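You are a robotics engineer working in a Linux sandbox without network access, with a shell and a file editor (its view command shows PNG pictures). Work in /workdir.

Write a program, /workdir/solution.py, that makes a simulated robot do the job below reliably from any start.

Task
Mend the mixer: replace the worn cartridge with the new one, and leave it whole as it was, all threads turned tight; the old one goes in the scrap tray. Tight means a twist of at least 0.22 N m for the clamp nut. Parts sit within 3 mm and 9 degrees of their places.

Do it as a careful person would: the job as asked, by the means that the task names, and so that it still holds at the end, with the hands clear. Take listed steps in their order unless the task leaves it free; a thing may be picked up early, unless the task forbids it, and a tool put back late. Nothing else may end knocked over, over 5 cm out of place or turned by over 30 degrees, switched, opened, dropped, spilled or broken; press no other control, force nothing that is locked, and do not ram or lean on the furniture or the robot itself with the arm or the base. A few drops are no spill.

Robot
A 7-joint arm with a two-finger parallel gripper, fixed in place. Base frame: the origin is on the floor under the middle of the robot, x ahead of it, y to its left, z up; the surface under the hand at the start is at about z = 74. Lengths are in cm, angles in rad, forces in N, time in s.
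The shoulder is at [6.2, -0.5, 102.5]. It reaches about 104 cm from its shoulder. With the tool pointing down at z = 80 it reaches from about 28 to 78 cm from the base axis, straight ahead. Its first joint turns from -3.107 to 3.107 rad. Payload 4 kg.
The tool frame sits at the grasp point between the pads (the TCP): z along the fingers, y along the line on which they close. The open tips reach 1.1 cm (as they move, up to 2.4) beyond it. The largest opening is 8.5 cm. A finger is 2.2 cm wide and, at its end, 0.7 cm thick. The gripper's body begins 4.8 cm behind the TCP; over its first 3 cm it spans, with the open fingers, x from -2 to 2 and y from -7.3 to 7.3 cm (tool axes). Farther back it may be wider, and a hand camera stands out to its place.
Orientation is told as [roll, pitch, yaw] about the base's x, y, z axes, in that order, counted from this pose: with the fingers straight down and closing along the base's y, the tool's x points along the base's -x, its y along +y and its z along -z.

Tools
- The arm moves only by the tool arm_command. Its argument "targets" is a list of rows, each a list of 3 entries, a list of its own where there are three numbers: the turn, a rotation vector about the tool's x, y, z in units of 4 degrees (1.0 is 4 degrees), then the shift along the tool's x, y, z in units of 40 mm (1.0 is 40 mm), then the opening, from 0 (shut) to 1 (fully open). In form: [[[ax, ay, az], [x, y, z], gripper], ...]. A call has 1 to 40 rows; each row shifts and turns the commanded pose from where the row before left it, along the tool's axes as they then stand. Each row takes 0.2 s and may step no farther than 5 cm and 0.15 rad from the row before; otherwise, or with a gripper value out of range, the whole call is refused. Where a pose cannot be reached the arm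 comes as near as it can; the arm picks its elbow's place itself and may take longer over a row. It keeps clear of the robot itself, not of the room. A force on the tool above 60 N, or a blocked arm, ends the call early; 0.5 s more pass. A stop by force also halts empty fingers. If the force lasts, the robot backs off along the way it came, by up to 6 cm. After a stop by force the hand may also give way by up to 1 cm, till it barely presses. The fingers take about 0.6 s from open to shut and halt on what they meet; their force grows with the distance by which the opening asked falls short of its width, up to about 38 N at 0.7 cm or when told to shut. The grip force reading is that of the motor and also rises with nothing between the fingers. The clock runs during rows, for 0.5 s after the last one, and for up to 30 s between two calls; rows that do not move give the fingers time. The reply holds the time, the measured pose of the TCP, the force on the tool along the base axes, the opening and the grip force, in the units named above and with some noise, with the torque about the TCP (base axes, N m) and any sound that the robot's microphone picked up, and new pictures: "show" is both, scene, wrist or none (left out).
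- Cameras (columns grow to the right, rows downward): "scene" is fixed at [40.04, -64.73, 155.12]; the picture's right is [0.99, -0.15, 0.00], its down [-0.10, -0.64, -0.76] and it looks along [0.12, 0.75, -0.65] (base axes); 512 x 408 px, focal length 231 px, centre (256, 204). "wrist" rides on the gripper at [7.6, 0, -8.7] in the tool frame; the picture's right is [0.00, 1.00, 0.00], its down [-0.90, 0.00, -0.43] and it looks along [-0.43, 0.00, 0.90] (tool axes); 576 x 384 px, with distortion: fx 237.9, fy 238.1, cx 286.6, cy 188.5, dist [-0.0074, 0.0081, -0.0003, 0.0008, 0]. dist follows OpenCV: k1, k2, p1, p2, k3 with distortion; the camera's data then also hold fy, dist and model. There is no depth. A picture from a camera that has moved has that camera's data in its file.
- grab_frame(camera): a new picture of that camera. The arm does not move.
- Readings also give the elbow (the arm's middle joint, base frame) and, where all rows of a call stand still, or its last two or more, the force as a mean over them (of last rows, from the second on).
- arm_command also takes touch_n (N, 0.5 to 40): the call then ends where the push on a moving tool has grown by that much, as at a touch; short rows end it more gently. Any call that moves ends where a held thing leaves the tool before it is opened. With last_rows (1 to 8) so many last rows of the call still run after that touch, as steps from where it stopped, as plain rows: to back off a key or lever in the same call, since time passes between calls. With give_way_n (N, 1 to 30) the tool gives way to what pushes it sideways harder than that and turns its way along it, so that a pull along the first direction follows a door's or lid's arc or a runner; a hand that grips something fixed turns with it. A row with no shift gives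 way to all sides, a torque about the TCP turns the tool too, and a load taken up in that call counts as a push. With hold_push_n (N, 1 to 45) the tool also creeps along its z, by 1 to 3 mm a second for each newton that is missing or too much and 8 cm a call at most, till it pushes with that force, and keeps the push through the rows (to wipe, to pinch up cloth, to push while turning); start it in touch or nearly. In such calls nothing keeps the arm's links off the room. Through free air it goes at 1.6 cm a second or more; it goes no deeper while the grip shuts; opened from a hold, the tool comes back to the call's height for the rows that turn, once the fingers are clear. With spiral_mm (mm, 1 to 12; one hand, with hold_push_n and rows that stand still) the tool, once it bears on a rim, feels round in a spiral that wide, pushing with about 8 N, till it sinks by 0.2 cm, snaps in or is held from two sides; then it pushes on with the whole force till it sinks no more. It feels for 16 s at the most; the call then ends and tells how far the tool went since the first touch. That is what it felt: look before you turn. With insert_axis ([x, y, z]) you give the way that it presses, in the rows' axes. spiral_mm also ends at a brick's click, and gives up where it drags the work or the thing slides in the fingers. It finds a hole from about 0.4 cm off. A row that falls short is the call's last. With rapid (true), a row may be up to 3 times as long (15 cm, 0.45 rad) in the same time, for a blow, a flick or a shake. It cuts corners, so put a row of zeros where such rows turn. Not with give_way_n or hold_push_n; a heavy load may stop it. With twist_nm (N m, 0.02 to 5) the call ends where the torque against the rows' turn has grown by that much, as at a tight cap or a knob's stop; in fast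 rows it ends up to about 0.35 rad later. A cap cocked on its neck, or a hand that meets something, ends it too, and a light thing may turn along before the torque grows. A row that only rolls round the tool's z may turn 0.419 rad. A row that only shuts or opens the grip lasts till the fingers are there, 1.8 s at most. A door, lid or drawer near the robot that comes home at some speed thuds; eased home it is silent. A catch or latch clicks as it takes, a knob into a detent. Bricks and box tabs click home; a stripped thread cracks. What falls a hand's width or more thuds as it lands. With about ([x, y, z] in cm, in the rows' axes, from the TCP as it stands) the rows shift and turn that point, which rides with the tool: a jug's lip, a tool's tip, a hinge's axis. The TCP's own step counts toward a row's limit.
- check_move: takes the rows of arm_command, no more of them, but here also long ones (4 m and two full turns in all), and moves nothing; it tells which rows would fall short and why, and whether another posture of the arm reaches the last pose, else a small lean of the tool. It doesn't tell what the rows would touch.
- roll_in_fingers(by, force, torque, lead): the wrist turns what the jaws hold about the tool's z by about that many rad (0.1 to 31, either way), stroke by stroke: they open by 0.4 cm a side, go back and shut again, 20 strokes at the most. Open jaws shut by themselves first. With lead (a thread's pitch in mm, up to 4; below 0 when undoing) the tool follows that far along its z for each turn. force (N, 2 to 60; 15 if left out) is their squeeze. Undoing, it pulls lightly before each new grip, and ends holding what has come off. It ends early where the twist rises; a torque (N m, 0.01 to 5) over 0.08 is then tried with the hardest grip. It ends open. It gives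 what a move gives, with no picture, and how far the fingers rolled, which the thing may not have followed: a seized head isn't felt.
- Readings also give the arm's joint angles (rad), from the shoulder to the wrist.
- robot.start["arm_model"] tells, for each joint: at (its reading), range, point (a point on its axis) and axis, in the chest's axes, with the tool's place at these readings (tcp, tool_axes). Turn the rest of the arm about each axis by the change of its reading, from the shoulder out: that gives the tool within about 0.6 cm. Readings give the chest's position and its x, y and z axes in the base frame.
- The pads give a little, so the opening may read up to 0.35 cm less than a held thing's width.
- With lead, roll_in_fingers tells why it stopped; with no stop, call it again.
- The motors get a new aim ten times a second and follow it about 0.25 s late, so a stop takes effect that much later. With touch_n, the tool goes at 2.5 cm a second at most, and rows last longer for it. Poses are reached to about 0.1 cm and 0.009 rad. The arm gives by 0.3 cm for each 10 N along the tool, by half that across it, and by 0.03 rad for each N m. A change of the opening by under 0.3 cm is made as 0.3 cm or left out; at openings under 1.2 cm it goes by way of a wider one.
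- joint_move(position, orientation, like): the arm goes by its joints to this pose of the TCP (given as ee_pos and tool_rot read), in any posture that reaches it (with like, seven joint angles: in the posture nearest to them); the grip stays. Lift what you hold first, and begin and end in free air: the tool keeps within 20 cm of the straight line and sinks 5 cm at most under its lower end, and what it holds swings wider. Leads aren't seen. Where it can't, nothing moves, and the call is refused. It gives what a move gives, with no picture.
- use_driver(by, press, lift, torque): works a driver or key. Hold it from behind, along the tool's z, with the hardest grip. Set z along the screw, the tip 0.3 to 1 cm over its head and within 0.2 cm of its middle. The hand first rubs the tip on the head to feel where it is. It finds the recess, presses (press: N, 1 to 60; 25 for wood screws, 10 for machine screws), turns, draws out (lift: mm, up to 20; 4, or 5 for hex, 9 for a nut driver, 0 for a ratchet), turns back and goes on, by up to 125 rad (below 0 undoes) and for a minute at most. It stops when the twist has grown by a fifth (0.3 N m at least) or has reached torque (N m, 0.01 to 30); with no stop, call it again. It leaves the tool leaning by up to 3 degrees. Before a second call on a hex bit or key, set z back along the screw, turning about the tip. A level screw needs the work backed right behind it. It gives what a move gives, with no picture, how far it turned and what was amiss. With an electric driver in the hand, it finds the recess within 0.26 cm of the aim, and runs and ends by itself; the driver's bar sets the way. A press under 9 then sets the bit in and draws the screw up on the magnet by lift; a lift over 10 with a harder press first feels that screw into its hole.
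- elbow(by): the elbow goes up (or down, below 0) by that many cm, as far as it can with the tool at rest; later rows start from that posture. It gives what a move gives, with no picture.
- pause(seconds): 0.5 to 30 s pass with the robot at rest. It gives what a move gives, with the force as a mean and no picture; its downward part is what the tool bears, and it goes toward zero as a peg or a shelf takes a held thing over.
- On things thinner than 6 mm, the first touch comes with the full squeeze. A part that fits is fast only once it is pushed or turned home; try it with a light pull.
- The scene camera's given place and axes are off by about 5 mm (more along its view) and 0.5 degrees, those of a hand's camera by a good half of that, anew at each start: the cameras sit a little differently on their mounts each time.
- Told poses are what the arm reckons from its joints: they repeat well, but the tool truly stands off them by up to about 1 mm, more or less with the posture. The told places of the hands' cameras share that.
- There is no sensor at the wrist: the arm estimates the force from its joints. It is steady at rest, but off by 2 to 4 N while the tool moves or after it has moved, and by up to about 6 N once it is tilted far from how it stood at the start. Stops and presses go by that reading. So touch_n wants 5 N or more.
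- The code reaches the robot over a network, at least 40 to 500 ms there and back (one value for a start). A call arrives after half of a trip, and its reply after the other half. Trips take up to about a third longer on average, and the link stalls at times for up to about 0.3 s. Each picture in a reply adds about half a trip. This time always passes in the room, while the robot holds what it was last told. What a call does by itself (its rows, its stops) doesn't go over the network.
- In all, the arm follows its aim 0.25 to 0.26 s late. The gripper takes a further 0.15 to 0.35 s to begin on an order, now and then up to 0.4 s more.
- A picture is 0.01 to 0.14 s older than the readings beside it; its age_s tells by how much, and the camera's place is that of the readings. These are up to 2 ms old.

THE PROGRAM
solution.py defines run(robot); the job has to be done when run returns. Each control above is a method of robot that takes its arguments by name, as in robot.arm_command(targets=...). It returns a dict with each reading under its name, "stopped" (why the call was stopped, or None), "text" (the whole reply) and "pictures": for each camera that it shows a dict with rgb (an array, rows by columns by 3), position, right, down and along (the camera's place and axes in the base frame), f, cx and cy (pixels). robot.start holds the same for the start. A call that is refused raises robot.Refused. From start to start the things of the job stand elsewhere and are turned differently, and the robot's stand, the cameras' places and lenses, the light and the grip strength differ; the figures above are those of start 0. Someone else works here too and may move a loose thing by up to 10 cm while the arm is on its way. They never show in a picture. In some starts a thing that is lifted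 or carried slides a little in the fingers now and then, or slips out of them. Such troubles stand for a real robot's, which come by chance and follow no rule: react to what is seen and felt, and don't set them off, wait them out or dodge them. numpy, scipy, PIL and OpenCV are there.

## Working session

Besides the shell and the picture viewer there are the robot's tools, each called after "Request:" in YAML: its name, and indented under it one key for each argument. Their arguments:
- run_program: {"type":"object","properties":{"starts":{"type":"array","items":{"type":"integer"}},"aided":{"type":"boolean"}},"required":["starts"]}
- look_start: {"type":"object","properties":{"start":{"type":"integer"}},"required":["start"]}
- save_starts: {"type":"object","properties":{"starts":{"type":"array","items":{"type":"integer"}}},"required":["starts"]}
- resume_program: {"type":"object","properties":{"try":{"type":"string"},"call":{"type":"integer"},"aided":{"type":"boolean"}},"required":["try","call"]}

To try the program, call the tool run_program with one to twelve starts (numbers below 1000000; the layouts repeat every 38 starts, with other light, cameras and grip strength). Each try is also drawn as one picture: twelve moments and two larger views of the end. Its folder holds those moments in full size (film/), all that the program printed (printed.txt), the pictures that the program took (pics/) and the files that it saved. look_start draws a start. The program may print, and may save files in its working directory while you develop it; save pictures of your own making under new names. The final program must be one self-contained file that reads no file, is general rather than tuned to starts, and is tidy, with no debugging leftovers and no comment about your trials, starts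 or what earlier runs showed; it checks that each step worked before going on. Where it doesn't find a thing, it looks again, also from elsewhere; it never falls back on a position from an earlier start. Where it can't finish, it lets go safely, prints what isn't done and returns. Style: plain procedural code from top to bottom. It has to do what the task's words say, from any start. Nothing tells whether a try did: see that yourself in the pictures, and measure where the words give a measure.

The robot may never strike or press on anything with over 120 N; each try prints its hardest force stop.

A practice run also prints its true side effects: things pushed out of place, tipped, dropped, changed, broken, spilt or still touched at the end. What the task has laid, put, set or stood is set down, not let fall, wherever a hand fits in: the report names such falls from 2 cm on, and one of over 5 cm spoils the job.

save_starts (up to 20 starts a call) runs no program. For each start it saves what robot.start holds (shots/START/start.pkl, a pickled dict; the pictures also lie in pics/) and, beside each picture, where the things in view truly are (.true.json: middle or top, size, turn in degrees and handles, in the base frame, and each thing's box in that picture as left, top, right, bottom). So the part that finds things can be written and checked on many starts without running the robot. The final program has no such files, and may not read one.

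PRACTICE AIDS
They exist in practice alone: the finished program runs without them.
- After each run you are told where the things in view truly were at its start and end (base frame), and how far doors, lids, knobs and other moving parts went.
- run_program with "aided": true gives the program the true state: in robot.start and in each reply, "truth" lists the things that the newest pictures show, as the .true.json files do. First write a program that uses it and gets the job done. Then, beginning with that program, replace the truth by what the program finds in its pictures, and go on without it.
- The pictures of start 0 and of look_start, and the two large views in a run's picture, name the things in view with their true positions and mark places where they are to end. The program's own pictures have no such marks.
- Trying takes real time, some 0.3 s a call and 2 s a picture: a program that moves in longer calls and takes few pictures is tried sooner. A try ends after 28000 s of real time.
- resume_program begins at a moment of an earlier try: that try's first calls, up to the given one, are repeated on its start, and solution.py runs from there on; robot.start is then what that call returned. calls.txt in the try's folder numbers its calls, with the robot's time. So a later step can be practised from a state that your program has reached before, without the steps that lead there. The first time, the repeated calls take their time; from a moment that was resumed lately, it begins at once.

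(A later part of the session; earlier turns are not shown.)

Request:
run_program:
  starts: [5042,37,21,5022,5024,5025,5028,5031,5037,5038]
  aided: true

```text
start 5042: the program ran to its end; ended at 977 s after 346 calls; force stops 0; side effects: none; picture: runs/039_start5042/film.png
truly, at the start (base frame, cm): new cartridge middle [63.1, 4.9, 77.9], turned -141.0 degrees; mixer lever middle [69.7, 9.0, 88.6], turned -90.0 degrees; trim dome middle [72.5, 9.0, 85.2], turned -90.0 degrees; scrap tray top [73.4, -15.8, 74.4], turned 143.0 degrees
truly, at the end (base frame, cm): mixer lever middle [69.8, 9.1, 88.6], turned -91.0 degrees; trim dome middle [72.5, 9.0, 85.2], turned -84.0 degrees; worn cartridge middle [73.7, -15.5, 78.3], turned -90.0 degrees; scrap tray top [73.4, -15.8, 74.4], turned 143.0 degrees
Setback: the new cartridge does not sit in its place.
Setback: the new cartridge has not come off.
Setback: the new cartridge has slipped.
Setback: the fingers have missed the clamp nut.
The mixer is mended.

start 37: the program ran to its end; ended at 1060 s after 356 calls; force stops 0; side effects: none; picture: runs/039_start37/film.png
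truly, at the start (base frame, cm): new cartridge middle [72.2, -10.1, 77.9], turned 9.0 degrees; mixer lever middle [64.7, 4.0, 88.6], turned -90.0 degrees; trim dome middle [67.5, 4.0, 85.2], turned -90.0 degrees; scrap tray top [65.5, -26.0, 74.4], turned -90.0 degrees
truly, at the end (base frame, cm): mixer lever middle [64.8, 4.0, 88.6], turned -91.0 degrees; trim dome middle [67.5, 4.0, 85.2], turned -77.0 degrees; worn cartridge middle [65.5, -25.9, 78.3], turned -120.0 degrees; scrap tray top [65.5, -26.0, 74.4], turned -90.0 degrees
Setback: the trim dome does not sit in its place.
Setback: the trim dome meets something on the way down.
Setback: the trim dome has slipped.
Setback: the trim dome does not sit in its place.
Setback: the lever has slipped.
The mixer is mended.

start 21: the program ran to its end; ended at 852 s after 283 calls; force stops 0; side effects: none; picture: runs/039_start21/film.png
truly, at the start (base frame, cm): new cartridge middle [77.0, -4.5, 77.9], turned 147.0 degrees; mixer lever middle [59.7, 4.0, 88.6], turned -90.0 degrees; trim dome middle [62.5, 4.0, 85.2], turned -90.0 degrees; scrap tray top [60.9, -14.9, 74.4], turned 72.0 degrees
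truly, at the end (base frame, cm): mixer lever middle [59.8, 4.0, 88.6], turned -90.0 degrees; trim dome middle [62.5, 4.0, 85.2], turned -90.0 degrees; worn cartridge middle [60.9, -14.9, 78.3], turned -120.0 degrees; scrap tray top [60.9, -14.9, 74.4], turned 71.0 degrees; scrap tray middle [60.9, -14.9, 75.5], turned 71.0 degrees
The mixer is mended.

start 5022: the program ran to its end; ended at 874 s after 283 calls; force stops 0; side effects: none; picture: runs/039_start5022/film.png
truly, at the start (base frame, cm): new cartridge middle [61.7, -12.8, 77.9], turned 143.0 degrees; mixer lever middle [59.7, 4.0, 88.6], turned -90.0 degrees; trim dome middle [62.5, 4.0, 85.2], turned -90.0 degrees; scrap tray top [60.5, -26.0, 74.4], turned -90.0 degrees; scrap tray middle [60.5, -26.0, 75.5], turned -90.0 degrees
truly, at the end (base frame, cm): mixer lever middle [59.8, 4.1, 88.6], turned -90.0 degrees; trim dome middle [62.5, 4.0, 85.2], turned -90.0 degrees; worn cartridge middle [60.6, -26.1, 78.3], turned -120.0 degrees; scrap tray top [60.5, -26.0, 74.4], turned -90.0 degrees; scrap tray middle [60.5, -26.0, 75.5], turned -90.0 degrees
Setback: the lever has slipped.
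The mixer is mended.

start 5024: the program ran to its end; ended at 765 s after 266 calls; force stops 0; side effects: none; picture: runs/039_start5024/film.png
truly, at the start (base frame, cm): new cartridge middle [75.5, 2.5, 77.9], turned 91.0 degrees; mixer lever middle [69.7, 19.0, 88.6], turned -90.0 degrees; trim dome middle [72.5, 19.0, 85.2], turned -90.0 degrees; scrap tray top [61.3, 8.5, 74.4], turned -162.0 degrees
truly, at the end (base frame, cm): mixer lever middle [69.8, 19.0, 88.6], turned -90.0 degrees; trim dome middle [72.5, 19.0, 85.2], turned -90.0 degrees; worn cartridge middle [61.7, 8.4, 78.3], turned -119.0 degrees; scrap tray top [61.3, 8.5, 74.4], turned -162.0 degrees; scrap tray middle [61.3, 8.5, 75.5], turned -162.0 degrees
The mixer is mended.

start 5025: the program ran to its end; ended at 807 s after 263 calls; force stops 0; side effects: none; picture: runs/039_start5025/film.png
truly, at the start (base frame, cm): new cartridge middle [67.9, -10.4, 77.9], turned 145.0 degrees; mixer lever middle [59.7, 4.0, 88.6], turned -90.0 degrees; trim dome middle [62.5, 4.0, 85.2], turned -90.0 degrees; scrap tray top [60.5, -26.0, 74.4], turned -90.0 degrees
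truly, at the end (base frame, cm): mixer lever middle [59.8, 4.0, 88.6], turned -91.0 degrees; trim dome middle [62.5, 4.0, 85.2], turned -89.0 degrees; worn cartridge middle [60.7, -26.1, 78.3], turned -120.0 degrees; scrap tray top [60.5, -26.0, 74.4], turned -90.0 degrees; scrap tray middle [60.5, -26.0, 75.5], turned -90.0 degrees
The mixer is mended.

start 5028: the program ran to its end; ended at 788 s after 280 calls; force stops 0; side effects: none; picture: runs/039_start5028/film.png
truly, at the start (base frame, cm): new cartridge middle [63.3, -12.3, 77.9], turned 132.0 degrees; mixer lever middle [69.7, -1.0, 88.6], turned -90.0 degrees; trim dome middle [72.5, -1.0, 85.2], turned -90.0 degrees; scrap tray top [70.5, -31.0, 74.4], turned -90.0 degrees
truly, at the end (base frame, cm): mixer lever middle [69.8, -1.0, 88.6], turned -90.0 degrees; trim dome middle [72.5, -1.0, 85.2], turned -90.0 degrees; worn cartridge middle [70.7, -31.2, 78.3], turned -91.0 degrees; scrap tray top [70.5, -31.0, 74.4], turned -90.0 degrees
Setback: the limit ring has slipped.
Setback: the worn cartridge has not come off.
The mixer is mended.

start 5031: the program ran to its end; ended at 800 s after 263 calls; force stops 0; side effects: none; picture: runs/039_start5031/film.png
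truly, at the start (base frame, cm): new cartridge middle [70.8, -18.7, 77.9], turned 84.0 degrees; mixer lever middle [64.7, 4.0, 88.6], turned -90.0 degrees; trim dome middle [67.5, 4.0, 85.2], turned -90.0 degrees; scrap tray top [55.8, -11.1, 74.4], turned 37.0 degrees
truly, at the end (base frame, cm): mixer lever middle [64.8, 4.0, 88.6], turned -90.0 degrees; trim dome middle [67.5, 4.0, 85.2], turned -91.0 degrees; worn cartridge middle [56.0, -11.1, 78.3], turned -120.0 degrees; scrap tray top [55.8, -11.1, 74.4], turned 37.0 degrees; scrap tray middle [55.8, -11.1, 75.5], turned 37.0 degrees
The mixer is mended.

start 5037: the program ran to its end; ended at 946 s after 306 calls; force stops 0; side effects: none; picture: runs/039_start5037/film.png
truly, at the start (base frame, cm): new cartridge middle [77.0, -4.4, 77.9], turned 147.0 degrees; mixer lever middle [59.7, 4.0, 88.6], turned -90.0 degrees; trim dome middle [62.5, 4.0, 85.2], turned -90.0 degrees; scrap tray top [60.9, -14.9, 74.4], turned 72.0 degrees; scrap tray middle [60.9, -14.9, 75.5], turned 72.0 degrees
truly, at the end (base frame, cm): mixer lever middle [59.8, 4.1, 88.6], turned -90.0 degrees; trim dome middle [62.5, 4.0, 85.2], turned -84.0 degrees; worn cartridge middle [60.9, -15.0, 78.3], turned -120.0 degrees; scrap tray top [60.9, -14.9, 74.4], turned 72.0 degrees; scrap tray middle [60.9, -14.9, 75.5], turned 72.0 degrees
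Setback: the trim dome does not go in.
The mixer is mended.

start 5038: the program ran to its end; ended at 2167 s after 1034 calls; force stops 0; side effects: mx dome on the floor; picture: runs/039_start5038/film.png
truly, at the start (base frame, cm): new cartridge middle [61.4, 12.4, 77.9], turned 102.0 degrees; mixer lever middle [69.7, 19.0, 88.6], turned -90.0 degrees; trim dome middle [72.5, 19.0, 85.2], turned -90.0 degrees; scrap tray top [70.5, -11.0, 74.4], turned -90.0 degrees
truly, at the end (base frame, cm): mixer lever middle [54.9, 31.0, 75.8], turned -90.0 degrees; clamp nut middle [72.5, 19.0, 84.4], turned -105.0 degrees; trim dome middle [-12.6, 96.7, 1.7], turned 51.0 degrees; worn cartridge middle [70.8, -10.9, 78.3], turned -60.0 degrees; scrap tray top [70.5, -11.0, 74.4], turned -90.0 degrees
Setback: the trim dome has slipped.
Setback: the worn cartridge has not come off.
Setback: the trim dome has slipped.
Setback: the trim dome is not in sight.
Setback: the arm does not get to its aim.
Setback: the trim dome is not in sight.
Setback: the trim dome is not in sight.
Setback: the trim dome is not in sight.
Setback: the arm does not get to its aim.
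Setback: the trim dome is not in sight.
Setback: the arm does not get to its aim.
Setback: the trim dome is not in sight.
Not done: fit the trim dome, fit the lever.
```

```bash
cd /workdir && for s in 5042 37 21 5022 5024 5025 5028 5031 5037 5038; do echo "== $s: $(grep 'felt top' runs/039_start$s/log.txt | sed 's/   felt top //' | tr '\n' ';')"; done; grep -n -B22 "SETBACK" runs/039_start5042/log.txt | sed 's/ j \[[^]]*\]//' | cut -c1-200 | head -120
```

```text
== 5042: lever 8 0.26;new cartridge 30 0.67;new cartridge 0 0.85;new cartridge 0 -0.65;new cartridge 30 -0.01;clamp nut 8 0.06;limit ring 8 0.03;trim dome 40 0.09;lever 8 -0.01;
== 37: lever 8 0.15;new cartridge 30 -0.01;clamp nut 8 0.04;limit ring 8 0.02;trim dome 40 2.33;trim dome 0 -0.46;trim dome 40 2.06;trim dome 40 0.05;lever 0 -0.68;lever 8 -0.01;
== 21: lever 8 -0.04;new cartridge 30 -0.0;clamp nut 8 0.04;limit ring 8 0.04;trim dome 40 0.08;lever 8 -0.01;
== 5022: lever 8 0.02;new cartridge 30 -0.01;clamp nut 8 0.04;limit ring 8 0.05;trim dome 40 0.1;lever 0 -0.66;lever 8 0.01;
== 5024: lever 8 0.06;new cartridge 30 -0.04;clamp nut 8 0.03;limit ring 8 0.01;trim dome 40 0.05;lever 8 -0.02;
== 5025: lever 8 -0.02;new cartridge 30 0.0;clamp nut 8 0.05;limit ring 8 0.06;trim dome 40 0.06;lever 8 0.0;
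== 5028: lever 8 -0.02;limit ring 0 -0.52;worn cartridge 0 0.22;new cartridge 30 0.02;clamp nut 8 0.07;limit ring 8 0.07;trim dome 40 0.09;lever 8 0.01;
== 5031: lever 8 0.18;new cartridge 30 -0.02;clamp nut 8 0.03;limit ring 8 0.03;trim dome 40 0.08;lever 8 -0.01;
== 5037: lever 8 0.04;new cartridge 30 -0.01;clamp nut 8 0.06;limit ring 8 0.03;trim dome 40 0.06;lever 8 0.0;
== 5038: lever 8 0.0;trim dome 0 -0.42;worn cartridge 0 0.15;new cartridge 30 0.02;clamp nut 8 0.07;limit ring 8 0.05;trim dome 0 -0.46;trim dome 0 -0.47;trim dome 0 -0.48;trim dome 0 -0.47;trim dome 0 -0.45;trim dome 0 -0.46;trim dome 0 -0.44;trim dome 0 -0.37;trim dome 0 -0.45;
223-      . picture 48 pick_up-install
224-   hover share 0.81
225-      . lower<grasp t 497.9 p [54.55, -21.04, 86.12] [-0.002, 0.002, 2.99] F [0.0, -0.3, 0.3] w 3.45  
226-      . lower<grasp t 502.1 p [54.48, -20.99, 82.02] [-0.002, 0.002, 2.988] F [-0.1, -1.2, 1.4] w 3.45  
227-      . grasp<pick_up t 503.6 p [54.49, -21.0, 82.05] [0.0, 0.002, 2.988] F [0.0, -1.1, 1.7] w 1.0  
228-      . travel<mount t 505.6 p [54.47, -21.01, 93.78] [-0.002, 0.002, 2.99] F [-1.1, -0.7, -0.6] w 1.0  
229-      . travel<mount t 508.8 p [72.59, 9.1, 93.78] [-0.004, 0.0, 1.567] F [-0.5, -0.9, 0.2] w 1.0  
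230-      . lower<mount t 511.9 p [72.64, 9.09, 91.7] [-0.004, -0.002, 1.569] F [0.1, -0.7, 2.6] w 1.0 stopped in row 11: the force on the tool changed by as much as was ask 
231-   entry new cartridge 2.68
232-      . mount<install t 515.6 p [72.65, 9.1, 89.77] [-0.008, 0.003, 1.567] F [-8.4, -1.2, 33.5] w 1.0  
233-   pushed 0.75
234-      . let_go<mount t 518.2 p [72.65, 9.11, 89.77] [-0.005, 0.003, 1.567] F [-0.1, -0.1, 0.9] w 3.35  
235-      . mount<install t 519.8 p [72.63, 9.07, 91.15] [0.003, -0.002, 1.567] F [-0.7, 0.8, -0.6] w 3.35  
236-      . mount<install t 521.2 p [72.61, 9.08, 93.77] [-0.005, 0.005, 1.568] F [-0.5, -0.8, -1.2] w 3.35  
237-      . travel<feel_top t 524.4 p [72.56, 9.07, 93.79] [-0.001, 0.005, 3.137] F [0.1, 0.2, 0.4] w 0.0  
238-      . feel_top<check_seat t 525.9 p [72.56, 9.09, 93.73] [-0.001, 0.003, 3.135] F [0.0, 0.4, 0.4] w 0.0  
239-      . lower<feel_top t 528.6 p [72.55, 9.06, 92.09] [-0.001, 0.003, 3.135] F [-1.1, -0.5, 1.8] w 0.0 stopped in row 9: the force on the tool changed by as much as was aske 
240-      . feel_top<check_seat t 531.0 p [72.61, 9.13, 92.08] [-0.003, 0.018, 3.134] F [-8.8, -1.1, 29.4] w 0.0  
241-   felt top new cartridge 30 0.67
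242-      . feel_top<check_seat t 532.1 p [72.64, 9.12, 92.08] [-0.002, 0.005, 3.135] F [-2.9, -0.3, 8.9] w 0.0  
243-      . feel_top<check_seat t 533.3 p [72.51, 9.01, 93.01] [0.0, 0.0, 3.135] F [-0.4, 0.5, -1.1] w 0.0  
244-      . feel_top<check_seat t 534.2 p [72.56, 9.1, 93.8] [-0.002, 0.009, 3.135] F [-0.7, -1.1, -0.9] w 0.0  
245:SETBACK the new cartridge does not sit in its place
246-      . travel<take_off t 535.7 p [72.61, 9.13, 93.81] [0.0, 0.002, 3.134] F [-1.7, -0.9, 0.6] w 3.41  
247-      . lower<grasp t 539.7 p [72.62, 9.09, 89.76] [0.0, 0.0, 3.134] F [0.3, -1.3, 1.7] w 3.41  
248-      . grasp<take_off t 541.5 p [72.63, 9.14, 89.84] [0.003, 0.002, 3.135] F [0.9, 0.8, 1.9] w 1.0  
249-      . take_off<lay_out t 545.9 p [72.54, 9.04, 90.03] [0.004, -0.029, 3.134] F [0.4, 0.0, -1.4] w 1.0 stopped in row 16: the arm was blocked; the commanded pose is now the  ['stops so far: 1']
250-      . let_go<take_off t 547.5 p [72.54, 9.04, 90.04] [0.004, -0.028, 3.134] F [0.1, -1.1, 0.0] w 3.35  ['stops so far: 1']
251:SETBACK the new cartridge has not come off
252-      . travel<feel_top t 548.6 p [72.51, 9.06, 93.81] [0.004, -0.028, 3.134] F [-0.9, -0.3, 0.7] w 3.35  ['stops so far: 1']
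253-      . travel<feel_top t 550.1 p [72.55, 8.99, 93.71] [-0.002, 0.002, 3.135] F [-0.9, -0.6, 1.1] w 0.0  ['stops so far: 1']
254-      . feel_top<check_seat t 551.7 p [72.55, 8.99, 93.72] [-0.002, 0.002, 3.135] F [-0.8, -0.7, 1.0] w 0.0  ['stops so far: 1']
255-      . lower<feel_top t 554.4 p [72.5, 8.99, 92.26] [-0.002, 0.002, 3.133] F [-0.3, -1.7, 1.9] w 0.0 stopped in row 10: the force on the tool changed by as much as was ask ['stops so far: 1']
256-   felt top new cartridge 0 0.85
257-      . feel_top<check_seat t 555.6 p [72.52, 9.02, 93.78] [-0.002, 0.004, 3.133] F [-0.4, -0.5, -0.7] w 0.0  ['stops so far: 1']
258-      . travel<take_off t 557.0 p [71.84, 9.1, 93.73] [0.004, -0.005, 3.138] F [0.1, -1.3, 0.5] w 3.41  ['stops so far: 1']
259-      . travel<take_off t 559.0 p [71.82, 9.08, 93.72] [0.004, 0.599, 3.14] F [-1.6, -1.3, -0.8] w 3.41  ['stops so far: 1']
260-      . lower<grasp t 562.8 p [71.9, 9.05, 90.3] [0.005, 0.596, 3.138] F [-0.9, -2.4, 0.5] w 3.41  ['stops so far: 1']
261-      . grasp<take_off t 564.4 p [71.9, 9.02, 90.3] [0.007, 0.597, 3.14] F [-0.8, -2.4, 0.4] w 1.0  ['stops so far: 1']
262-      . take_off<lay_out t 567.9 p [71.86, 9.06, 93.85] [0.005, 0.597, 3.14] F [-0.5, -1.6, -0.9] w 1.0  ['stops so far: 1']
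263-      . travel<put_down t 570.0 p [71.82, 9.16, 93.85] [-0.002, -0.005, 3.142] F [0.8, -1.8, -0.2] w 1.0  ['stops so far: 1']
264-      . travel<put_down t 571.6 p [68.89, -4.2, 93.85] [-0.003, 0.0, 3.14] F [-2.1, -0.3, 0.5] w 0.0 stopped in row 5: the held thing left the tool; the commanded pose is  ['heard: thud', 'stops s
265-      . travel<put_down t 575.3 p [68.89, -4.23, 93.85] [-0.003, 0.0, 3.141] F [-1.2, 0.6, 0.4] w 0.0  ['stops so far: 1']
266:SETBACK the new cartridge has slipped
--
300-      . lower<feel_top t 630.8 p [72.58, 9.06, 91.42] [0.002, -0.002, 3.136] F [-0.2, -0.8, 1.2] w 0.0 stopped in row 12: the force on the tool changed by as much as was ask ['stops so far: 1']
301-      . feel_top<check_seat t 633.1 p [72.58, 9.05, 91.4] [0.0, 0.012, 3.137] F [-10.0, -2.3, 30.5] w 0.0  ['stops so far: 1']
302-   felt top new cartridge 30 -0.01
303-      . feel_top<check_seat t 634.5 p [72.61, 9.05, 91.41] [0.002, -0.002, 3.137] F [-1.4, -1.2, 2.2] w 0.0  ['stops so far: 1']
304-      . feel_top<check_seat t 635.9 p [72.54, 9.07, 93.75] [0.002, -0.002, 3.137] F [0.1, -0.7, -0.8] w 0.0  ['stops so far: 1']
305-      . travel<look_from t 638.8 p [51.32, 31.77, 93.76] [0.003, 0.005, -2.527] F [1.6, -1.3, 0.8] w 8.52  ['stops so far: 1']
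306-      . picture 53 look_from-inspect
307-      . travel<look_from t 642.3 p [57.65, 36.09, 93.8] [0.002, 0.0, -1.022] F [-1.2, -1.4, 0.9] w 8.52  ['stops so far: 1']
308-      . picture 54 look_from-inspect
309-   way [0. 0. 1.] 0.75 0.92 [57.63 36.14]
310-   way [1. 0. 0.] 0.25 0.49 [57.29 36.15]
311-   way [-0. -0. -1.] 0.67 0.91 [57.62 36.15]
312-SIGHT clamp nut merit 0.72 up [0. 0. 1.] [57.63 36.14] err [ 0.13  0.14 -0.07] yaw err -1.4 true tilt 0
313-PLAN clamp nut [57.63 36.14 76.5   3.66  0.    0.  ] -> [72.58  9.06 86.1   3.66  0.   -0.  ]
314-      . travel<pick_up t 646.1 p [57.56, 36.15, 93.79] [-0.005, 0.003, -2.627] F [0.4, -0.3, 0.0] w 7.2  ['stops so far: 1']
315-      . pick_up<install t 651.1 p [57.62, 36.15, 83.64] [-0.003, 0.002, -2.625] F [-0.5, -1.3, 1.2] w 7.2  ['stops so far: 1']
316-      . picture 55 pick_up-install
317-   hover share 0.87
318-      . lower<grasp t 653.5 p [57.56, 36.14, 80.66] [-0.003, 0.002, -2.625] F [0.4, -0.3, 1.3] w 7.2  ['stops so far: 1']
319-      . lower<grasp t 657.5 p [57.58, 36.13, 76.65] [-0.003, 0.002, -2.625] F [-0.2, -0.3, 1.3] w 7.2  ['stops so far: 1']
320-      . grasp<pick_up t 659.4 p [57.58, 36.14, 76.66] [-0.003, 0.002, -2.625] F [-0.1, -0.3, 1.4] w 0.0  ['stops so far: 1']
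321-      . let_go<grasp t 661.2 p [57.58, 36.14, 76.66] [-0.003, 0.002, -2.625] F [-0.2, -0.3, 1.3] w 7.2  ['stops so far: 1']
322:SETBACK the fingers have missed the clamp nut
```

```bash
cd /workdir && grep -h "   pushed" runs/*/log.txt | awk '{print $2}' | sort -n | tr '\n' ' '; echo; grep -l "pushed 0\.[4-9]" runs/*/log.txt; for n in "trim dome" "clamp nut" "limit ring" "lever" "new cartridge"; do echo "== $n"; grep -h "entry $n" runs/02[5-9]*/log.txt runs/03*/log.txt | awk '{print $NF}' | sort -n | tr '\n' ' '; echo; done; grep -n "dome\|SETBACK\|spiral" runs/039_start37/log.txt | cut -c1-200
```

```text
-0.05 -0.05 -0.04 -0.04 -0.04 -0.03 -0.03 -0.03 -0.03 -0.03 -0.03 -0.02 -0.02 -0.02 -0.02 -0.02 -0.02 -0.02 -0.02 -0.02 -0.02 -0.02 -0.01 -0.01 -0.01 -0.01 -0.01 -0.01 -0.0 -0.0 0.0 0.0 0.0 0.0 0.01 0.01 0.01 0.01 0.01 0.02 0.02 0.02 0.02 0.02 0.02 0.03 0.03 0.03 0.03 0.04 0.06 0.06 0.06 0.06 0.07 0.07 0.08 0.08 0.08 0.08 0.09 0.09 0.09 0.1 0.1 0.11 0.11 0.11 0.12 0.13 0.13 0.14 0.14 0.17 0.18 0.18 0.19 0.19 0.2 0.21 0.23 0.27 0.3 0.32 0.35 0.36 0.36 0.37 0.37 0.4 0.48 0.75 
runs/019_start21/log.txt
runs/038_start5042/log.txt
runs/039_start5042/log.txt
== trim dome
0.07 0.11 0.11 0.11 0.12 0.12 0.12 0.13 0.14 0.14 0.14 0.14 0.14 0.14 0.14 0.15 0.15 0.15 0.15 0.15 0.15 0.15 0.15 0.16 0.16 0.16 0.16 0.16 0.16 0.17 0.17 0.17 0.17 0.17 0.17 0.17 0.17 0.18 0.18 0.18 0.18 0.18 0.18 0.18 0.18 0.19 0.19 0.19 0.2 0.2 0.2 0.21 0.21 0.22 0.24 1.65 1.75 1.83 
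== clamp nut
0.14 0.55 0.56 0.56 0.58 0.58 0.58 0.58 0.58 0.58 0.59 0.59 0.6 0.6 0.61 0.61 0.61 0.62 0.62 0.63 0.63 0.63 0.63 0.64 0.64 0.64 0.64 0.65 0.65 0.65 0.65 0.66 0.66 0.66 0.66 0.67 0.67 0.67 0.68 0.68 0.68 0.68 0.68 0.69 0.72 0.85 0.89 0.91 0.97 0.99 1.01 1.02 1.07 1.08 1.09 1.09 1.1 1.12 1.13 1.13 1.15 1.15 1.15 1.16 1.16 1.9 
== limit ring
-0.1 -0.08 -0.07 -0.07 -0.06 -0.05 -0.05 -0.05 -0.02 -0.02 -0.02 -0.02 -0.01 -0.01 -0.01 -0.01 -0.01 -0.0 -0.0 -0.0 -0.0 0.0 0.0 0.0 0.01 0.01 0.01 0.02 0.02 0.02 0.02 0.02 0.02 0.03 0.03 0.03 0.03 0.04 0.05 0.05 0.05 0.05 0.05 0.05 0.05 0.05 0.05 0.06 0.06 0.06 0.06 0.07 0.07 0.08 0.17 0.33 
== lever
0.12 0.13 0.13 0.14 0.14 0.14 0.15 0.15 0.15 0.16 0.16 0.16 0.16 0.16 0.16 0.17 0.17 0.17 0.17 0.17 0.17 0.17 0.18 0.18 0.18 0.18 0.18 0.18 0.18 0.19 0.19 0.19 0.19 0.19 0.19 0.2 0.2 0.2 0.21 0.21 0.21 0.21 0.22 0.22 0.22 0.22 0.24 0.33 0.6 0.62 0.85 1.16 1.17 1.47 
== new cartridge
2.26 2.34 2.43 2.45 2.56 2.57 2.57 2.57 2.58 2.58 2.58 2.59 2.59 2.59 2.59 2.59 2.6 2.6 2.6 2.61 2.61 2.61 2.61 2.62 2.62 2.62 2.62 2.62 2.62 2.63 2.64 2.64 2.65 2.66 2.67 2.68 2.69 2.7 2.7 2.7 2.7 2.7 2.71 2.72 2.73 2.74 2.74 2.76 2.78 2.78 2.79 2.83 2.86 2.88 2.94 2.97 2.98 2.99 3.0 3.0 3.01 3.62 
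82:   put down trim dome -0.04
93:SIGHT trim dome merit 0.78 up [0. 0. 1.] [52.72 -7.95] err [ 0.12  0.05 -0.06] yaw err 0.3 true tilt 0
241:   after spiral 0.81
291:SIGHT trim dome merit 0.79 up [0. 0. 1.] [52.71 -7.97] err [ 0.11  0.03 -0.06] yaw err -0.3 true tilt 0
292:PLAN trim dome [52.71 -7.97 76.6   3.14  0.    0.  ] -> [67.56  4.06 86.1   3.14  0.   -0.  ]
304:   entry trim dome 0.19
310:   felt top trim dome 40 2.33
312:SETBACK the trim dome does not sit in its place
323:   put down trim dome 2.57
324:SETBACK the trim dome meets something on the way down
327:SETBACK the trim dome has slipped
332:   felt top trim dome 0 -0.46
343:SIGHT trim dome merit 0.77 up [0. 0. 1.] [54.07 -8.59] err [ 0.07  0.01 -0.06] yaw err -13.2 true tilt 0
344:PLAN trim dome [54.07 -8.59 76.6   3.14  0.    0.  ] -> [67.56  4.06 86.1   3.14  0.   -0.  ]
356:   entry trim dome 0.14
362:   felt top trim dome 40 2.06
364:SETBACK the trim dome does not sit in its place
375:   put down trim dome 1.98
386:SIGHT trim dome merit 0.77 up [0. 0. 1.] [ 64.52 -10.96] err [ 0.12  0.04 -0.06] yaw err -13.4 true tilt 0
387:PLAN trim dome [ 64.52 -10.96  76.6    3.13   0.     0.  ] -> [67.56  4.06 86.1   3.14  0.   -0.  ]
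399:   entry trim dome 0.18
406:   felt top trim dome 40 0.05
429:SETBACK the lever has slipped
461:   after spiral 0.14
```

```bash
cd /workdir && grep -n "dome\|SETBACK\|spiral" runs/039_start5038/log.txt | cut -c1-200 | head -20;  grep -n "dome\|SETBACK\|spiral" runs/039_start5037/log.txt | cut -c1-200
```

```text
84:SETBACK the trim dome has slipped
89:   felt top trim dome 0 -0.42
107:SIGHT trim dome merit 0.21 up [0. 0. 1.] [82.89  1.2 ] err [ 27.39 -18.9   -0.06] yaw err -30.9 true tilt 180
115:SIGHT trim dome merit 0.83 up [-0. -0. -1.] [55.51 20.04] err [ 0.01 -0.06 -0.06] yaw err 149.1 true tilt 180
195:SETBACK the worn cartridge has not come off
333:SIGHT trim dome merit 0.79 up [-0. -0. -1.] [55.51 20.06] err [ 0.01 -0.04 -0.06] yaw err 149.0 true tilt 180
334:PLAN trim dome [55.06 20.84 76.41  2.09  0.96  0.  ] -> [50.65  9.93 77.64  3.14 -0.61  0.  ]
347:SETBACK the trim dome has slipped
351:   felt top trim dome 0 -0.46
362:SIGHT trim dome merit 0.23 up [0. 0. 1.] [82.98  1.23] err [ 95.58 -95.47  73.94] yaw err -141.0 true tilt 180
370:SIGHT trim dome merit 0.05 up [1. 0. 0.] [30.65 53.68] err [ 43.55 -44.64  75.04] yaw err 132.6 true tilt 180
392:SIGHT trim dome merit 0.10 up [1. 0. 0.] [31.77 29.33] err [ 42.83 -67.96  75.04] yaw err -122.5 true tilt 180
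402:SIGHT trim dome merit 0.10 up [1. 0. 0.] [29.05 58.52] err [ 41.37 -36.56  75.04] yaw err 148.4 true tilt 180
410:SIGHT trim dome merit 0.10 up [1. 0. 0.] [31.76  9.35] err [ 42.75 -87.62  75.04] yaw err 49.2 true tilt 180
425:SIGHT trim dome merit 0.08 up [1. 0. 0.] [28.84 29.57] err [ 42.7  -68.17  75.04] yaw err 4.1 true tilt 180
435:SIGHT trim dome merit 0.15 up [1. 0. 0.] [82.33 15.7 ] err [ 93.49 -80.23  75.04] yaw err 10.9 true tilt 180
452:SIGHT trim dome merit 0.11 up [1. 0. 0.] [25.31 73.4 ] err [ 38.15 -21.68  75.04] yaw err -51.6 true tilt 180
474:SIGHT trim dome merit 0.23 up [0. 0. 1.] [83.05  1.25] err [ 95.65 -95.45  73.94] yaw err -141.0 true tilt 180
482:SIGHT trim dome merit 0.08 up [1. 0. 0.] [27.54 75.56] err [ 41.68 -21.72  75.04] yaw err 16.0 true tilt 180
492:SIGHT trim dome merit 0.23 up [0. 0. 1.] [82.97  1.45] err [ 95.57 -95.25  73.94] yaw err -141.0 true tilt 180
82:   put down trim dome 0.05
93:SIGHT trim dome merit 0.78 up [0. 0. 1.] [65.53 22.09] err [ 0.03 -0.01 -0.06] yaw err 0.1 true tilt 0
314:SIGHT trim dome merit 0.83 up [0. 0. 1.] [65.52 22.11] err [ 0.02  0.01 -0.06] yaw err 0.3 true tilt 0
315:PLAN trim dome [65.52 22.11 76.6   3.15  0.    0.  ] -> [62.51  4.04 86.1   3.14  0.    0.  ]
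327:   entry trim dome 1.65
329:   after spiral 0.46
330:SETBACK the trim dome does not go in
337:   put down trim dome 0.38
348:SIGHT trim dome merit 0.83 up [0. 0. 1.] [65.15 21.84] err [-0.05  0.04 -0.06] yaw err -5.2 true tilt 0
349:PLAN trim dome [65.15 21.84 76.6   3.14  0.    0.  ] -> [62.51  4.04 86.1   3.14  0.    0.  ]
361:   entry trim dome 0.17
368:   felt top trim dome 40 0.06
```

```bash
cd /workdir && sed -n 292,366p runs/039_start37/log.txt | sed 's/ j \[[^]]*\]//' | grep -v "way\|picture" | cut -c1-190; echo; sed -n 395,407p runs/039_start37/log.txt | sed 's/ j \[[^]]*\]//' | cut -c1-190
```

```text
PLAN trim dome [52.71 -7.97 76.6   3.14  0.    0.  ] -> [67.56  4.06 86.1   3.14  0.   -0.  ]
      . travel<pick_up t 741.1 p [52.66, -7.94, 93.71] [0.002, 0.002, 3.14] F [0.4, 1.8, -1.4] w 7.92  
      . pick_up<install t 746.0 p [52.64, -7.97, 83.65] [0.001, 0.0, 3.136] F [-1.4, 2.7, -0.4] w 7.92  
   hover share 0.68
      . lower<grasp t 748.6 p [52.69, -7.97, 80.74] [0.002, 0.0, 3.126] F [-0.8, 2.0, -0.1] w 7.92  
      . lower<grasp t 752.6 p [52.66, -8.0, 76.74] [0.002, 0.0, 3.126] F [-1.3, 0.4, -0.8] w 7.92  
      . grasp<pick_up t 754.7 p [52.67, -8.0, 76.78] [0.002, 0.0, 3.126] F [-1.9, 0.1, -0.6] w 5.47  
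      . travel<mount t 757.5 p [52.7, -7.94, 93.73] [0.0, 0.0, 3.128] F [-1.3, 1.0, -4.2] w 5.47  
      . travel<mount t 759.7 p [67.5, 4.08, 93.61] [0.002, -0.003, 3.135] F [-3.1, 1.2, -2.7] w 5.47  
      . lower<mount t 761.9 p [67.53, 4.07, 90.19] [0.002, -0.002, -3.138] F [0.1, 0.1, 0.0] w 5.47  
      . lower<mount t 766.3 p [67.55, 4.07, 86.43] [0.0, -0.001, 3.135] F [-0.9, 1.0, 0.9] w 5.47 stopped in row 18: the force on the tool changed by as much as was ask 
   entry trim dome 0.19
      . let_go<mount t 767.9 p [67.55, 4.07, 86.43] [0.0, -0.001, 3.135] F [-0.5, 1.6, 0.1] w 7.87  
      . mount<install t 770.4 p [67.57, 4.11, 93.68] [0.0, 0.0, 3.135] F [-0.1, 2.3, -3.1] w 7.87  
      . travel<feel_top t 772.0 p [67.54, 4.11, 93.62] [0.0, -0.002, -3.138] F [0.3, 1.5, -4.0] w 2.81  
      . feel_top<check_seat t 773.6 p [67.54, 4.11, 93.62] [0.0, -0.002, -3.138] F [0.9, 1.6, -3.7] w 2.81  
      . lower<feel_top t 776.4 p [67.57, 4.06, 91.58] [0.0, 0.0, -3.14] F [-1.1, 1.7, -1.2] w 2.81 stopped in row 10: the force on the tool changed by as much as was ask 
   felt top trim dome 40 2.33
      . feel_top<check_seat t 777.8 p [67.49, 4.07, 93.65] [0.0, 0.0, -3.138] F [-1.0, 1.9, -4.8] w 2.81  
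SETBACK the trim dome does not sit in its place
      . travel<take_off t 779.6 p [67.5, 4.07, 93.61] [0.0, -0.002, 3.137] F [-1.5, 1.5, -4.0] w 7.97  
      . lower<grasp t 781.0 p [67.6, 4.02, 92.59] [0.0, -0.002, 3.137] F [-1.1, 1.0, -0.8] w 7.97  
      . lower<grasp t 785.3 p [67.6, 4.06, 88.41] [0.0, -0.002, 3.137] F [-1.8, 1.8, -0.2] w 7.97  
      . grasp<take_off t 787.6 p [67.62, 4.03, 88.54] [0.0, 0.0, 3.137] F [-1.8, 2.2, -0.6] w 5.47  
      . take_off<lay_out t 792.7 p [67.57, 4.04, 93.57] [0.0, 0.0, 3.137] F [-0.5, 1.7, -2.8] w 5.47  
      . travel<put_down t 795.1 p [52.58, -7.96, 93.5] [0.002, 0.0, -3.138] F [0.3, 0.1, -2.1] w 5.21  
      . put_down<park t 796.6 p [52.59, -7.95, 93.51] [0.0, 0.002, -3.138] F [0.2, 0.2, -2.1] w 5.21  
      . lower<put_down t 802.8 p [52.68, -7.94, 80.55] [0.002, 0.0, -3.138] F [-0.7, 1.5, -1.2] w 5.21  
      . lower<put_down t 805.5 p [52.69, -7.92, 79.15] [0.002, 0.002, -3.138] F [-2.5, 0.9, -0.4] w 5.21 stopped in row 9: the force on the tool changed by as much as was aske 
   put down trim dome 2.57
      . travel<put_down t 807.2 p [52.63, -7.96, 86.35] [0.002, 0.002, 3.136] F [-1.4, 0.0, -4.0] w 2.76 stopped in row 5: the held thing left the tool; the commanded pose is  
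      . travel<put_down t 811.0 p [52.64, -7.96, 86.35] [0.002, 0.004, 3.136] F [-1.2, 0.0, -3.4] w 0.0  
SETBACK the trim dome has slipped
      . travel<feel_top t 812.6 p [52.6, -7.96, 93.62] [0.002, 0.004, 3.136] F [-1.7, 2.6, -3.4] w 0.0  
      . travel<feel_top t 814.8 p [67.56, 4.14, 93.62] [0.002, 0.0, 3.136] F [-2.1, -0.1, -1.4] w 2.81  
      . feel_top<check_seat t 816.4 p [67.57, 4.11, 93.67] [0.0, 0.004, 3.136] F [-1.8, -0.1, -2.7] w 2.81  
      . lower<feel_top t 821.9 p [67.59, 4.08, 88.79] [0.0, 0.004, -3.138] F [0.0, 1.3, -1.4] w 2.81 stopped in row 21: the force on the tool changed by as much as was ask 
   felt top trim dome 0 -0.46
      . feel_top<check_seat t 823.8 p [67.54, 4.12, 93.66] [0.0, 0.0, -3.138] F [-1.4, 1.7, -3.1] w 2.81  
      . travel<look_from t 826.0 p [56.04, 3.28, 108.1] [-0.004, 0.197, -3.072] F [0.3, -0.2, -4.0] w 8.52  
      . travel<look_from t 828.9 p [46.35, -7.6, 93.69] [0.0, -0.004, 2.955] F [-0.9, 2.9, -1.5] w 8.52  
      . travel<look_from t 832.5 p [53.83, -8.93, 93.64] [-0.002, 0.002, 1.45] F [-2.1, 0.1, -1.8] w 8.52  
SIGHT trim dome merit 0.77 up [0. 0. 1.] [54.07 -8.59] err [ 0.07  0.01 -0.06] yaw err -13.2 true tilt 0
PLAN trim dome [54.07 -8.59 76.6   3.14  0.    0.  ] -> [67.56  4.06 86.1   3.14  0.   -0.  ]
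      . travel<pick_up t 836.7 p [54.06, -8.63, 93.66] [-0.002, 0.002, 3.138] F [-1.0, 0.9, -1.2] w 7.92  
      . pick_up<install t 841.5 p [54.0, -8.55, 83.63] [0.0, -0.002, 3.136] F [-0.5, 0.4, -1.1] w 7.92  
   hover share 0.66
      . lower<grasp t 844.0 p [54.01, -8.61, 80.67] [0.0, 0.0, 3.126] F [-0.2, 0.8, 0.8] w 7.92  
      . lower<grasp t 848.0 p [54.06, -8.61, 76.72] [0.0, 0.0, 3.126] F [-1.0, 0.9, -1.5] w 7.92  
      . grasp<pick_up t 850.4 p [54.05, -8.6, 76.71] [0.0, 0.0, 3.126] F [-1.8, 0.7, -1.7] w 5.45  
      . travel<mount t 853.0 p [54.01, -8.62, 93.64] [0.0, 0.0, 3.127] F [0.4, 0.8, -2.3] w 5.45  
      . travel<mount t 855.4 p [67.54, 4.15, 93.64] [0.0, -0.002, 3.142] F [-2.3, 0.7, -2.2] w 5.45  
      . lower<mount t 857.6 p [67.54, 4.06, 90.19] [0.0, -0.002, 3.14] F [-0.9, 1.4, -2.2] w 5.45  
      . lower<mount t 862.1 p [67.58, 4.06, 86.36] [0.0, -0.002, 3.14] F [-1.8, 1.0, -0.8] w 5.45 stopped in row 18: the force on the tool changed by as much as was ask 
   entry trim dome 0.14
      . let_go<mount t 863.7 p [67.58, 4.07, 86.37] [0.0, -0.002, 3.14] F [-1.7, 1.0, -1.3] w 7.92  
      . mount<install t 866.1 p [67.52, 4.07, 93.73] [0.0, 0.0, 3.14] F [-1.0, -0.6, -4.5] w 7.92  
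      . travel<feel_top t 867.8 p [67.52, 4.07, 93.66] [0.0, -0.002, 3.142] F [-1.2, -0.6, -4.6] w 2.83  
      . feel_top<check_seat t 869.4 p [67.52, 4.07, 93.66] [0.0, -0.002, 3.142] F [-0.8, -0.7, -4.9] w 2.83  
      . lower<feel_top t 872.5 p [67.52, 4.09, 91.31] [0.0, -0.002, 3.14] F [-1.0, 2.6, 0.4] w 2.83 stopped in row 11: the force on the tool changed by as much as was ask 
   felt top trim dome 40 2.06
      . feel_top<check_seat t 874.0 p [67.55, 4.1, 93.66] [0.0, 0.0, 3.142] F [0.3, -0.5, -2.9] w 2.83  
SETBACK the trim dome does not sit in its place
      . travel<take_off t 875.8 p [67.6, 4.03, 93.64] [0.0, -0.002, 3.142] F [0.8, 0.1, -2.2] w 7.97  
      . lower<grasp t 877.2 p [67.59, 4.03, 92.22] [0.0, -0.002, 3.142] F [-1.7, 1.1, -0.6] w 7.97  

      . travel<mount t 933.4 p [64.55, -10.96, 93.6] [0.0, -0.002, 3.133] F [-2.0, 1.4, -2.8] w 5.45  
      . travel<mount t 935.4 p [67.67, 4.12, 93.66] [-0.003, 0.005, -3.142] F [-0.9, 1.2, -2.3] w 5.45  
      . lower<mount t 937.7 p [67.69, 4.04, 90.2] [-0.005, 0.005, 3.141] F [-0.9, 1.2, -2.2] w 5.45  
      . lower<mount t 942.4 p [67.72, 4.05, 86.4] [-0.002, -0.002, 3.141] F [-0.3, 0.5, 0.0] w 5.45 stopped in row 19: the force on the tool changed by as much as was ask 
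   entry trim dome 0.18
      . let_go<mount t 944.0 p [67.71, 4.05, 86.4] [0.0, -0.002, 3.141] F [0.0, 0.4, -0.2] w 7.92  
      . mount<install t 946.5 p [67.68, 4.09, 93.66] [-0.002, -0.002, 3.141] F [-1.0, 2.2, -3.0] w 7.92  
      . travel<feel_top t 948.0 p [67.57, 4.07, 93.61] [0.005, 0.002, 3.142] F [-0.2, -0.4, -1.1] w 2.83  
      . feel_top<check_seat t 949.6 p [67.57, 4.07, 93.61] [0.005, 0.002, 3.142] F [0.0, -0.2, -1.2] w 2.83  
      . lower<feel_top t 954.3 p [67.59, 4.09, 89.45] [0.005, 0.002, 3.142] F [-0.8, 1.9, 0.8] w 2.83 stopped in row 20: the force on the tool changed by as much as was ask 
      . feel_top<check_seat t 956.8 p [67.59, 4.06, 89.3] [0.0, 0.01, -3.14] F [-16.9, 1.2, 39.9] w 2.76  ['heard: snap']
   felt top trim dome 40 0.05
      . feel_top<check_seat t 958.5 p [67.63, 4.1, 89.33] [-0.002, 0.003, 3.14] F [-1.9, 0.7, -1.2] w 2.83 stopped in row 3: the held thing left the tool; the commanded pose is  
```

```bash
cd /workdir && sed -n '76,90p;333,348p' runs/039_start5038/log.txt | sed 's/ j \[[^]]*\]//' | cut -c1-220
```

```text
      . lower<grasp t 106.2 p [72.44, 18.91, 86.07] [0.0, -0.004, 3.138] F [0.2, 0.1, 0.1] w 7.92  
      . grasp<take_off t 108.1 p [72.46, 18.93, 86.1] [-0.002, 0.002, 3.138] F [1.4, 2.4, -0.6] w 5.47  
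      . take_off<lay_out t 114.7 p [72.51, 18.9, 93.54] [0.0, 0.002, 3.138] F [-1.3, -1.5, -1.3] w 5.47  ['heard: pop']
      . travel<put_down t 117.3 p [48.37, 15.89, 93.59] [0.0, 0.004, 3.138] F [0.9, -0.8, -0.9] w 5.47  
      . picture 20 put_down-park
      . put_down<park t 118.3 p [48.44, 15.89, 93.52] [0.0, 0.002, 3.138] F [1.0, -0.6, -1.3] w 5.47  
      . lower<put_down t 119.6 p [48.44, 15.81, 91.39] [0.002, 0.0, -3.138] F [0.3, -0.7, 0.4] w 2.27 stopped in row 5: the held thing left the tool; the commanded pose is  ['heard: thud']
      . lower<put_down t 123.2 p [48.43, 15.81, 91.39] [0.002, 0.0, -3.138] F [0.2, -1.0, 0.3] w 0.0  
SETBACK the trim dome has slipped
      . travel<feel_top t 124.2 p [48.43, 15.83, 93.52] [0.0, 0.0, -3.136] F [0.0, -0.4, -2.6] w 0.0  
      . travel<feel_top t 126.9 p [72.55, 18.95, 93.47] [0.002, -0.003, 3.138] F [-1.7, -0.8, -0.7] w 2.81  
      . feel_top<check_seat t 128.3 p [72.56, 18.92, 93.51] [0.0, -0.002, 3.138] F [-1.6, -0.3, -0.6] w 2.81  
      . lower<feel_top t 133.3 p [72.54, 18.9, 88.68] [0.0, -0.002, 3.138] F [-0.8, -1.1, -0.2] w 2.81 stopped in row 20: the force on the tool changed by as much as was ask 
   felt top trim dome 0 -0.42
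      . feel_top<check_seat t 134.9 p [72.53, 18.9, 93.35] [0.0, 0.0, -3.136] F [-1.9, -0.1, -1.6] w 2.81  
SIGHT trim dome merit 0.79 up [-0. -0. -1.] [55.51 20.06] err [ 0.01 -0.04 -0.06] yaw err 149.0 true tilt 180
PLAN trim dome [55.06 20.84 76.41  2.09  0.96  0.  ] -> [50.65  9.93 77.64  3.14 -0.61  0.  ]
      . travel<pick_up t 730.8 p [55.11, 20.86, 93.46] [0.003, 0.0, 2.089] F [1.4, 0.2, -1.5] w 7.92  ['stops so far: 1']
      . travel<pick_up t 732.8 p [55.15, 20.84, 93.52] [-0.003, 0.958, 2.089] F [-1.9, -0.8, -2.1] w 7.92  ['stops so far: 1']
      . pick_up<install t 737.6 p [55.15, 20.76, 83.39] [-0.002, 0.958, 2.093] F [-2.0, -1.3, -0.2] w 7.92  ['stops so far: 1']
      . picture 61 pick_up-install
   hover share 0.89
      . lower<grasp t 739.6 p [55.16, 20.76, 80.43] [-0.002, 0.956, 2.093] F [-2.6, -1.1, 0.2] w 7.92  ['stops so far: 1']
      . lower<grasp t 743.6 p [55.14, 20.74, 76.5] [-0.002, 0.956, 2.093] F [-3.1, -0.7, 0.0] w 7.92  ['stops so far: 1']
      . grasp<pick_up t 745.5 p [55.14, 20.73, 76.49] [0.007, 0.96, 2.1] F [-3.1, -0.7, -1.0] w 5.47  ['stops so far: 1']
      . travel<put_down t 747.9 p [55.08, 20.79, 93.62] [0.007, 0.96, 2.098] F [-2.7, -0.2, -2.3] w 5.47  ['stops so far: 1']
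      . travel<put_down t 750.0 p [55.08, 20.83, 93.53] [-0.003, 0.002, 2.101] F [0.0, 0.0, -1.2] w 5.47  ['stops so far: 1']
      . travel<put_down t 752.5 p [50.68, 9.97, 93.57] [0.005, 0.003, -3.138] F [-1.3, 0.5, -0.8] w 0.0 stopped in row 8: the held thing left the tool; the commanded pose is  ['heard: thud, thud, thud', 'stops so far: 1'
      . travel<put_down t 756.1 p [50.68, 9.98, 93.58] [0.005, 0.003, -3.14] F [-1.0, 0.3, -0.9] w 0.0  ['heard: thud', 'stops so far: 1']
SETBACK the trim dome has slipped
      . travel<feel_top t 758.5 p [72.48, 18.98, 93.51] [0.0, 0.002, -3.138] F [-2.2, 0.5, -0.3] w 2.81  ['stops so far: 1']
```

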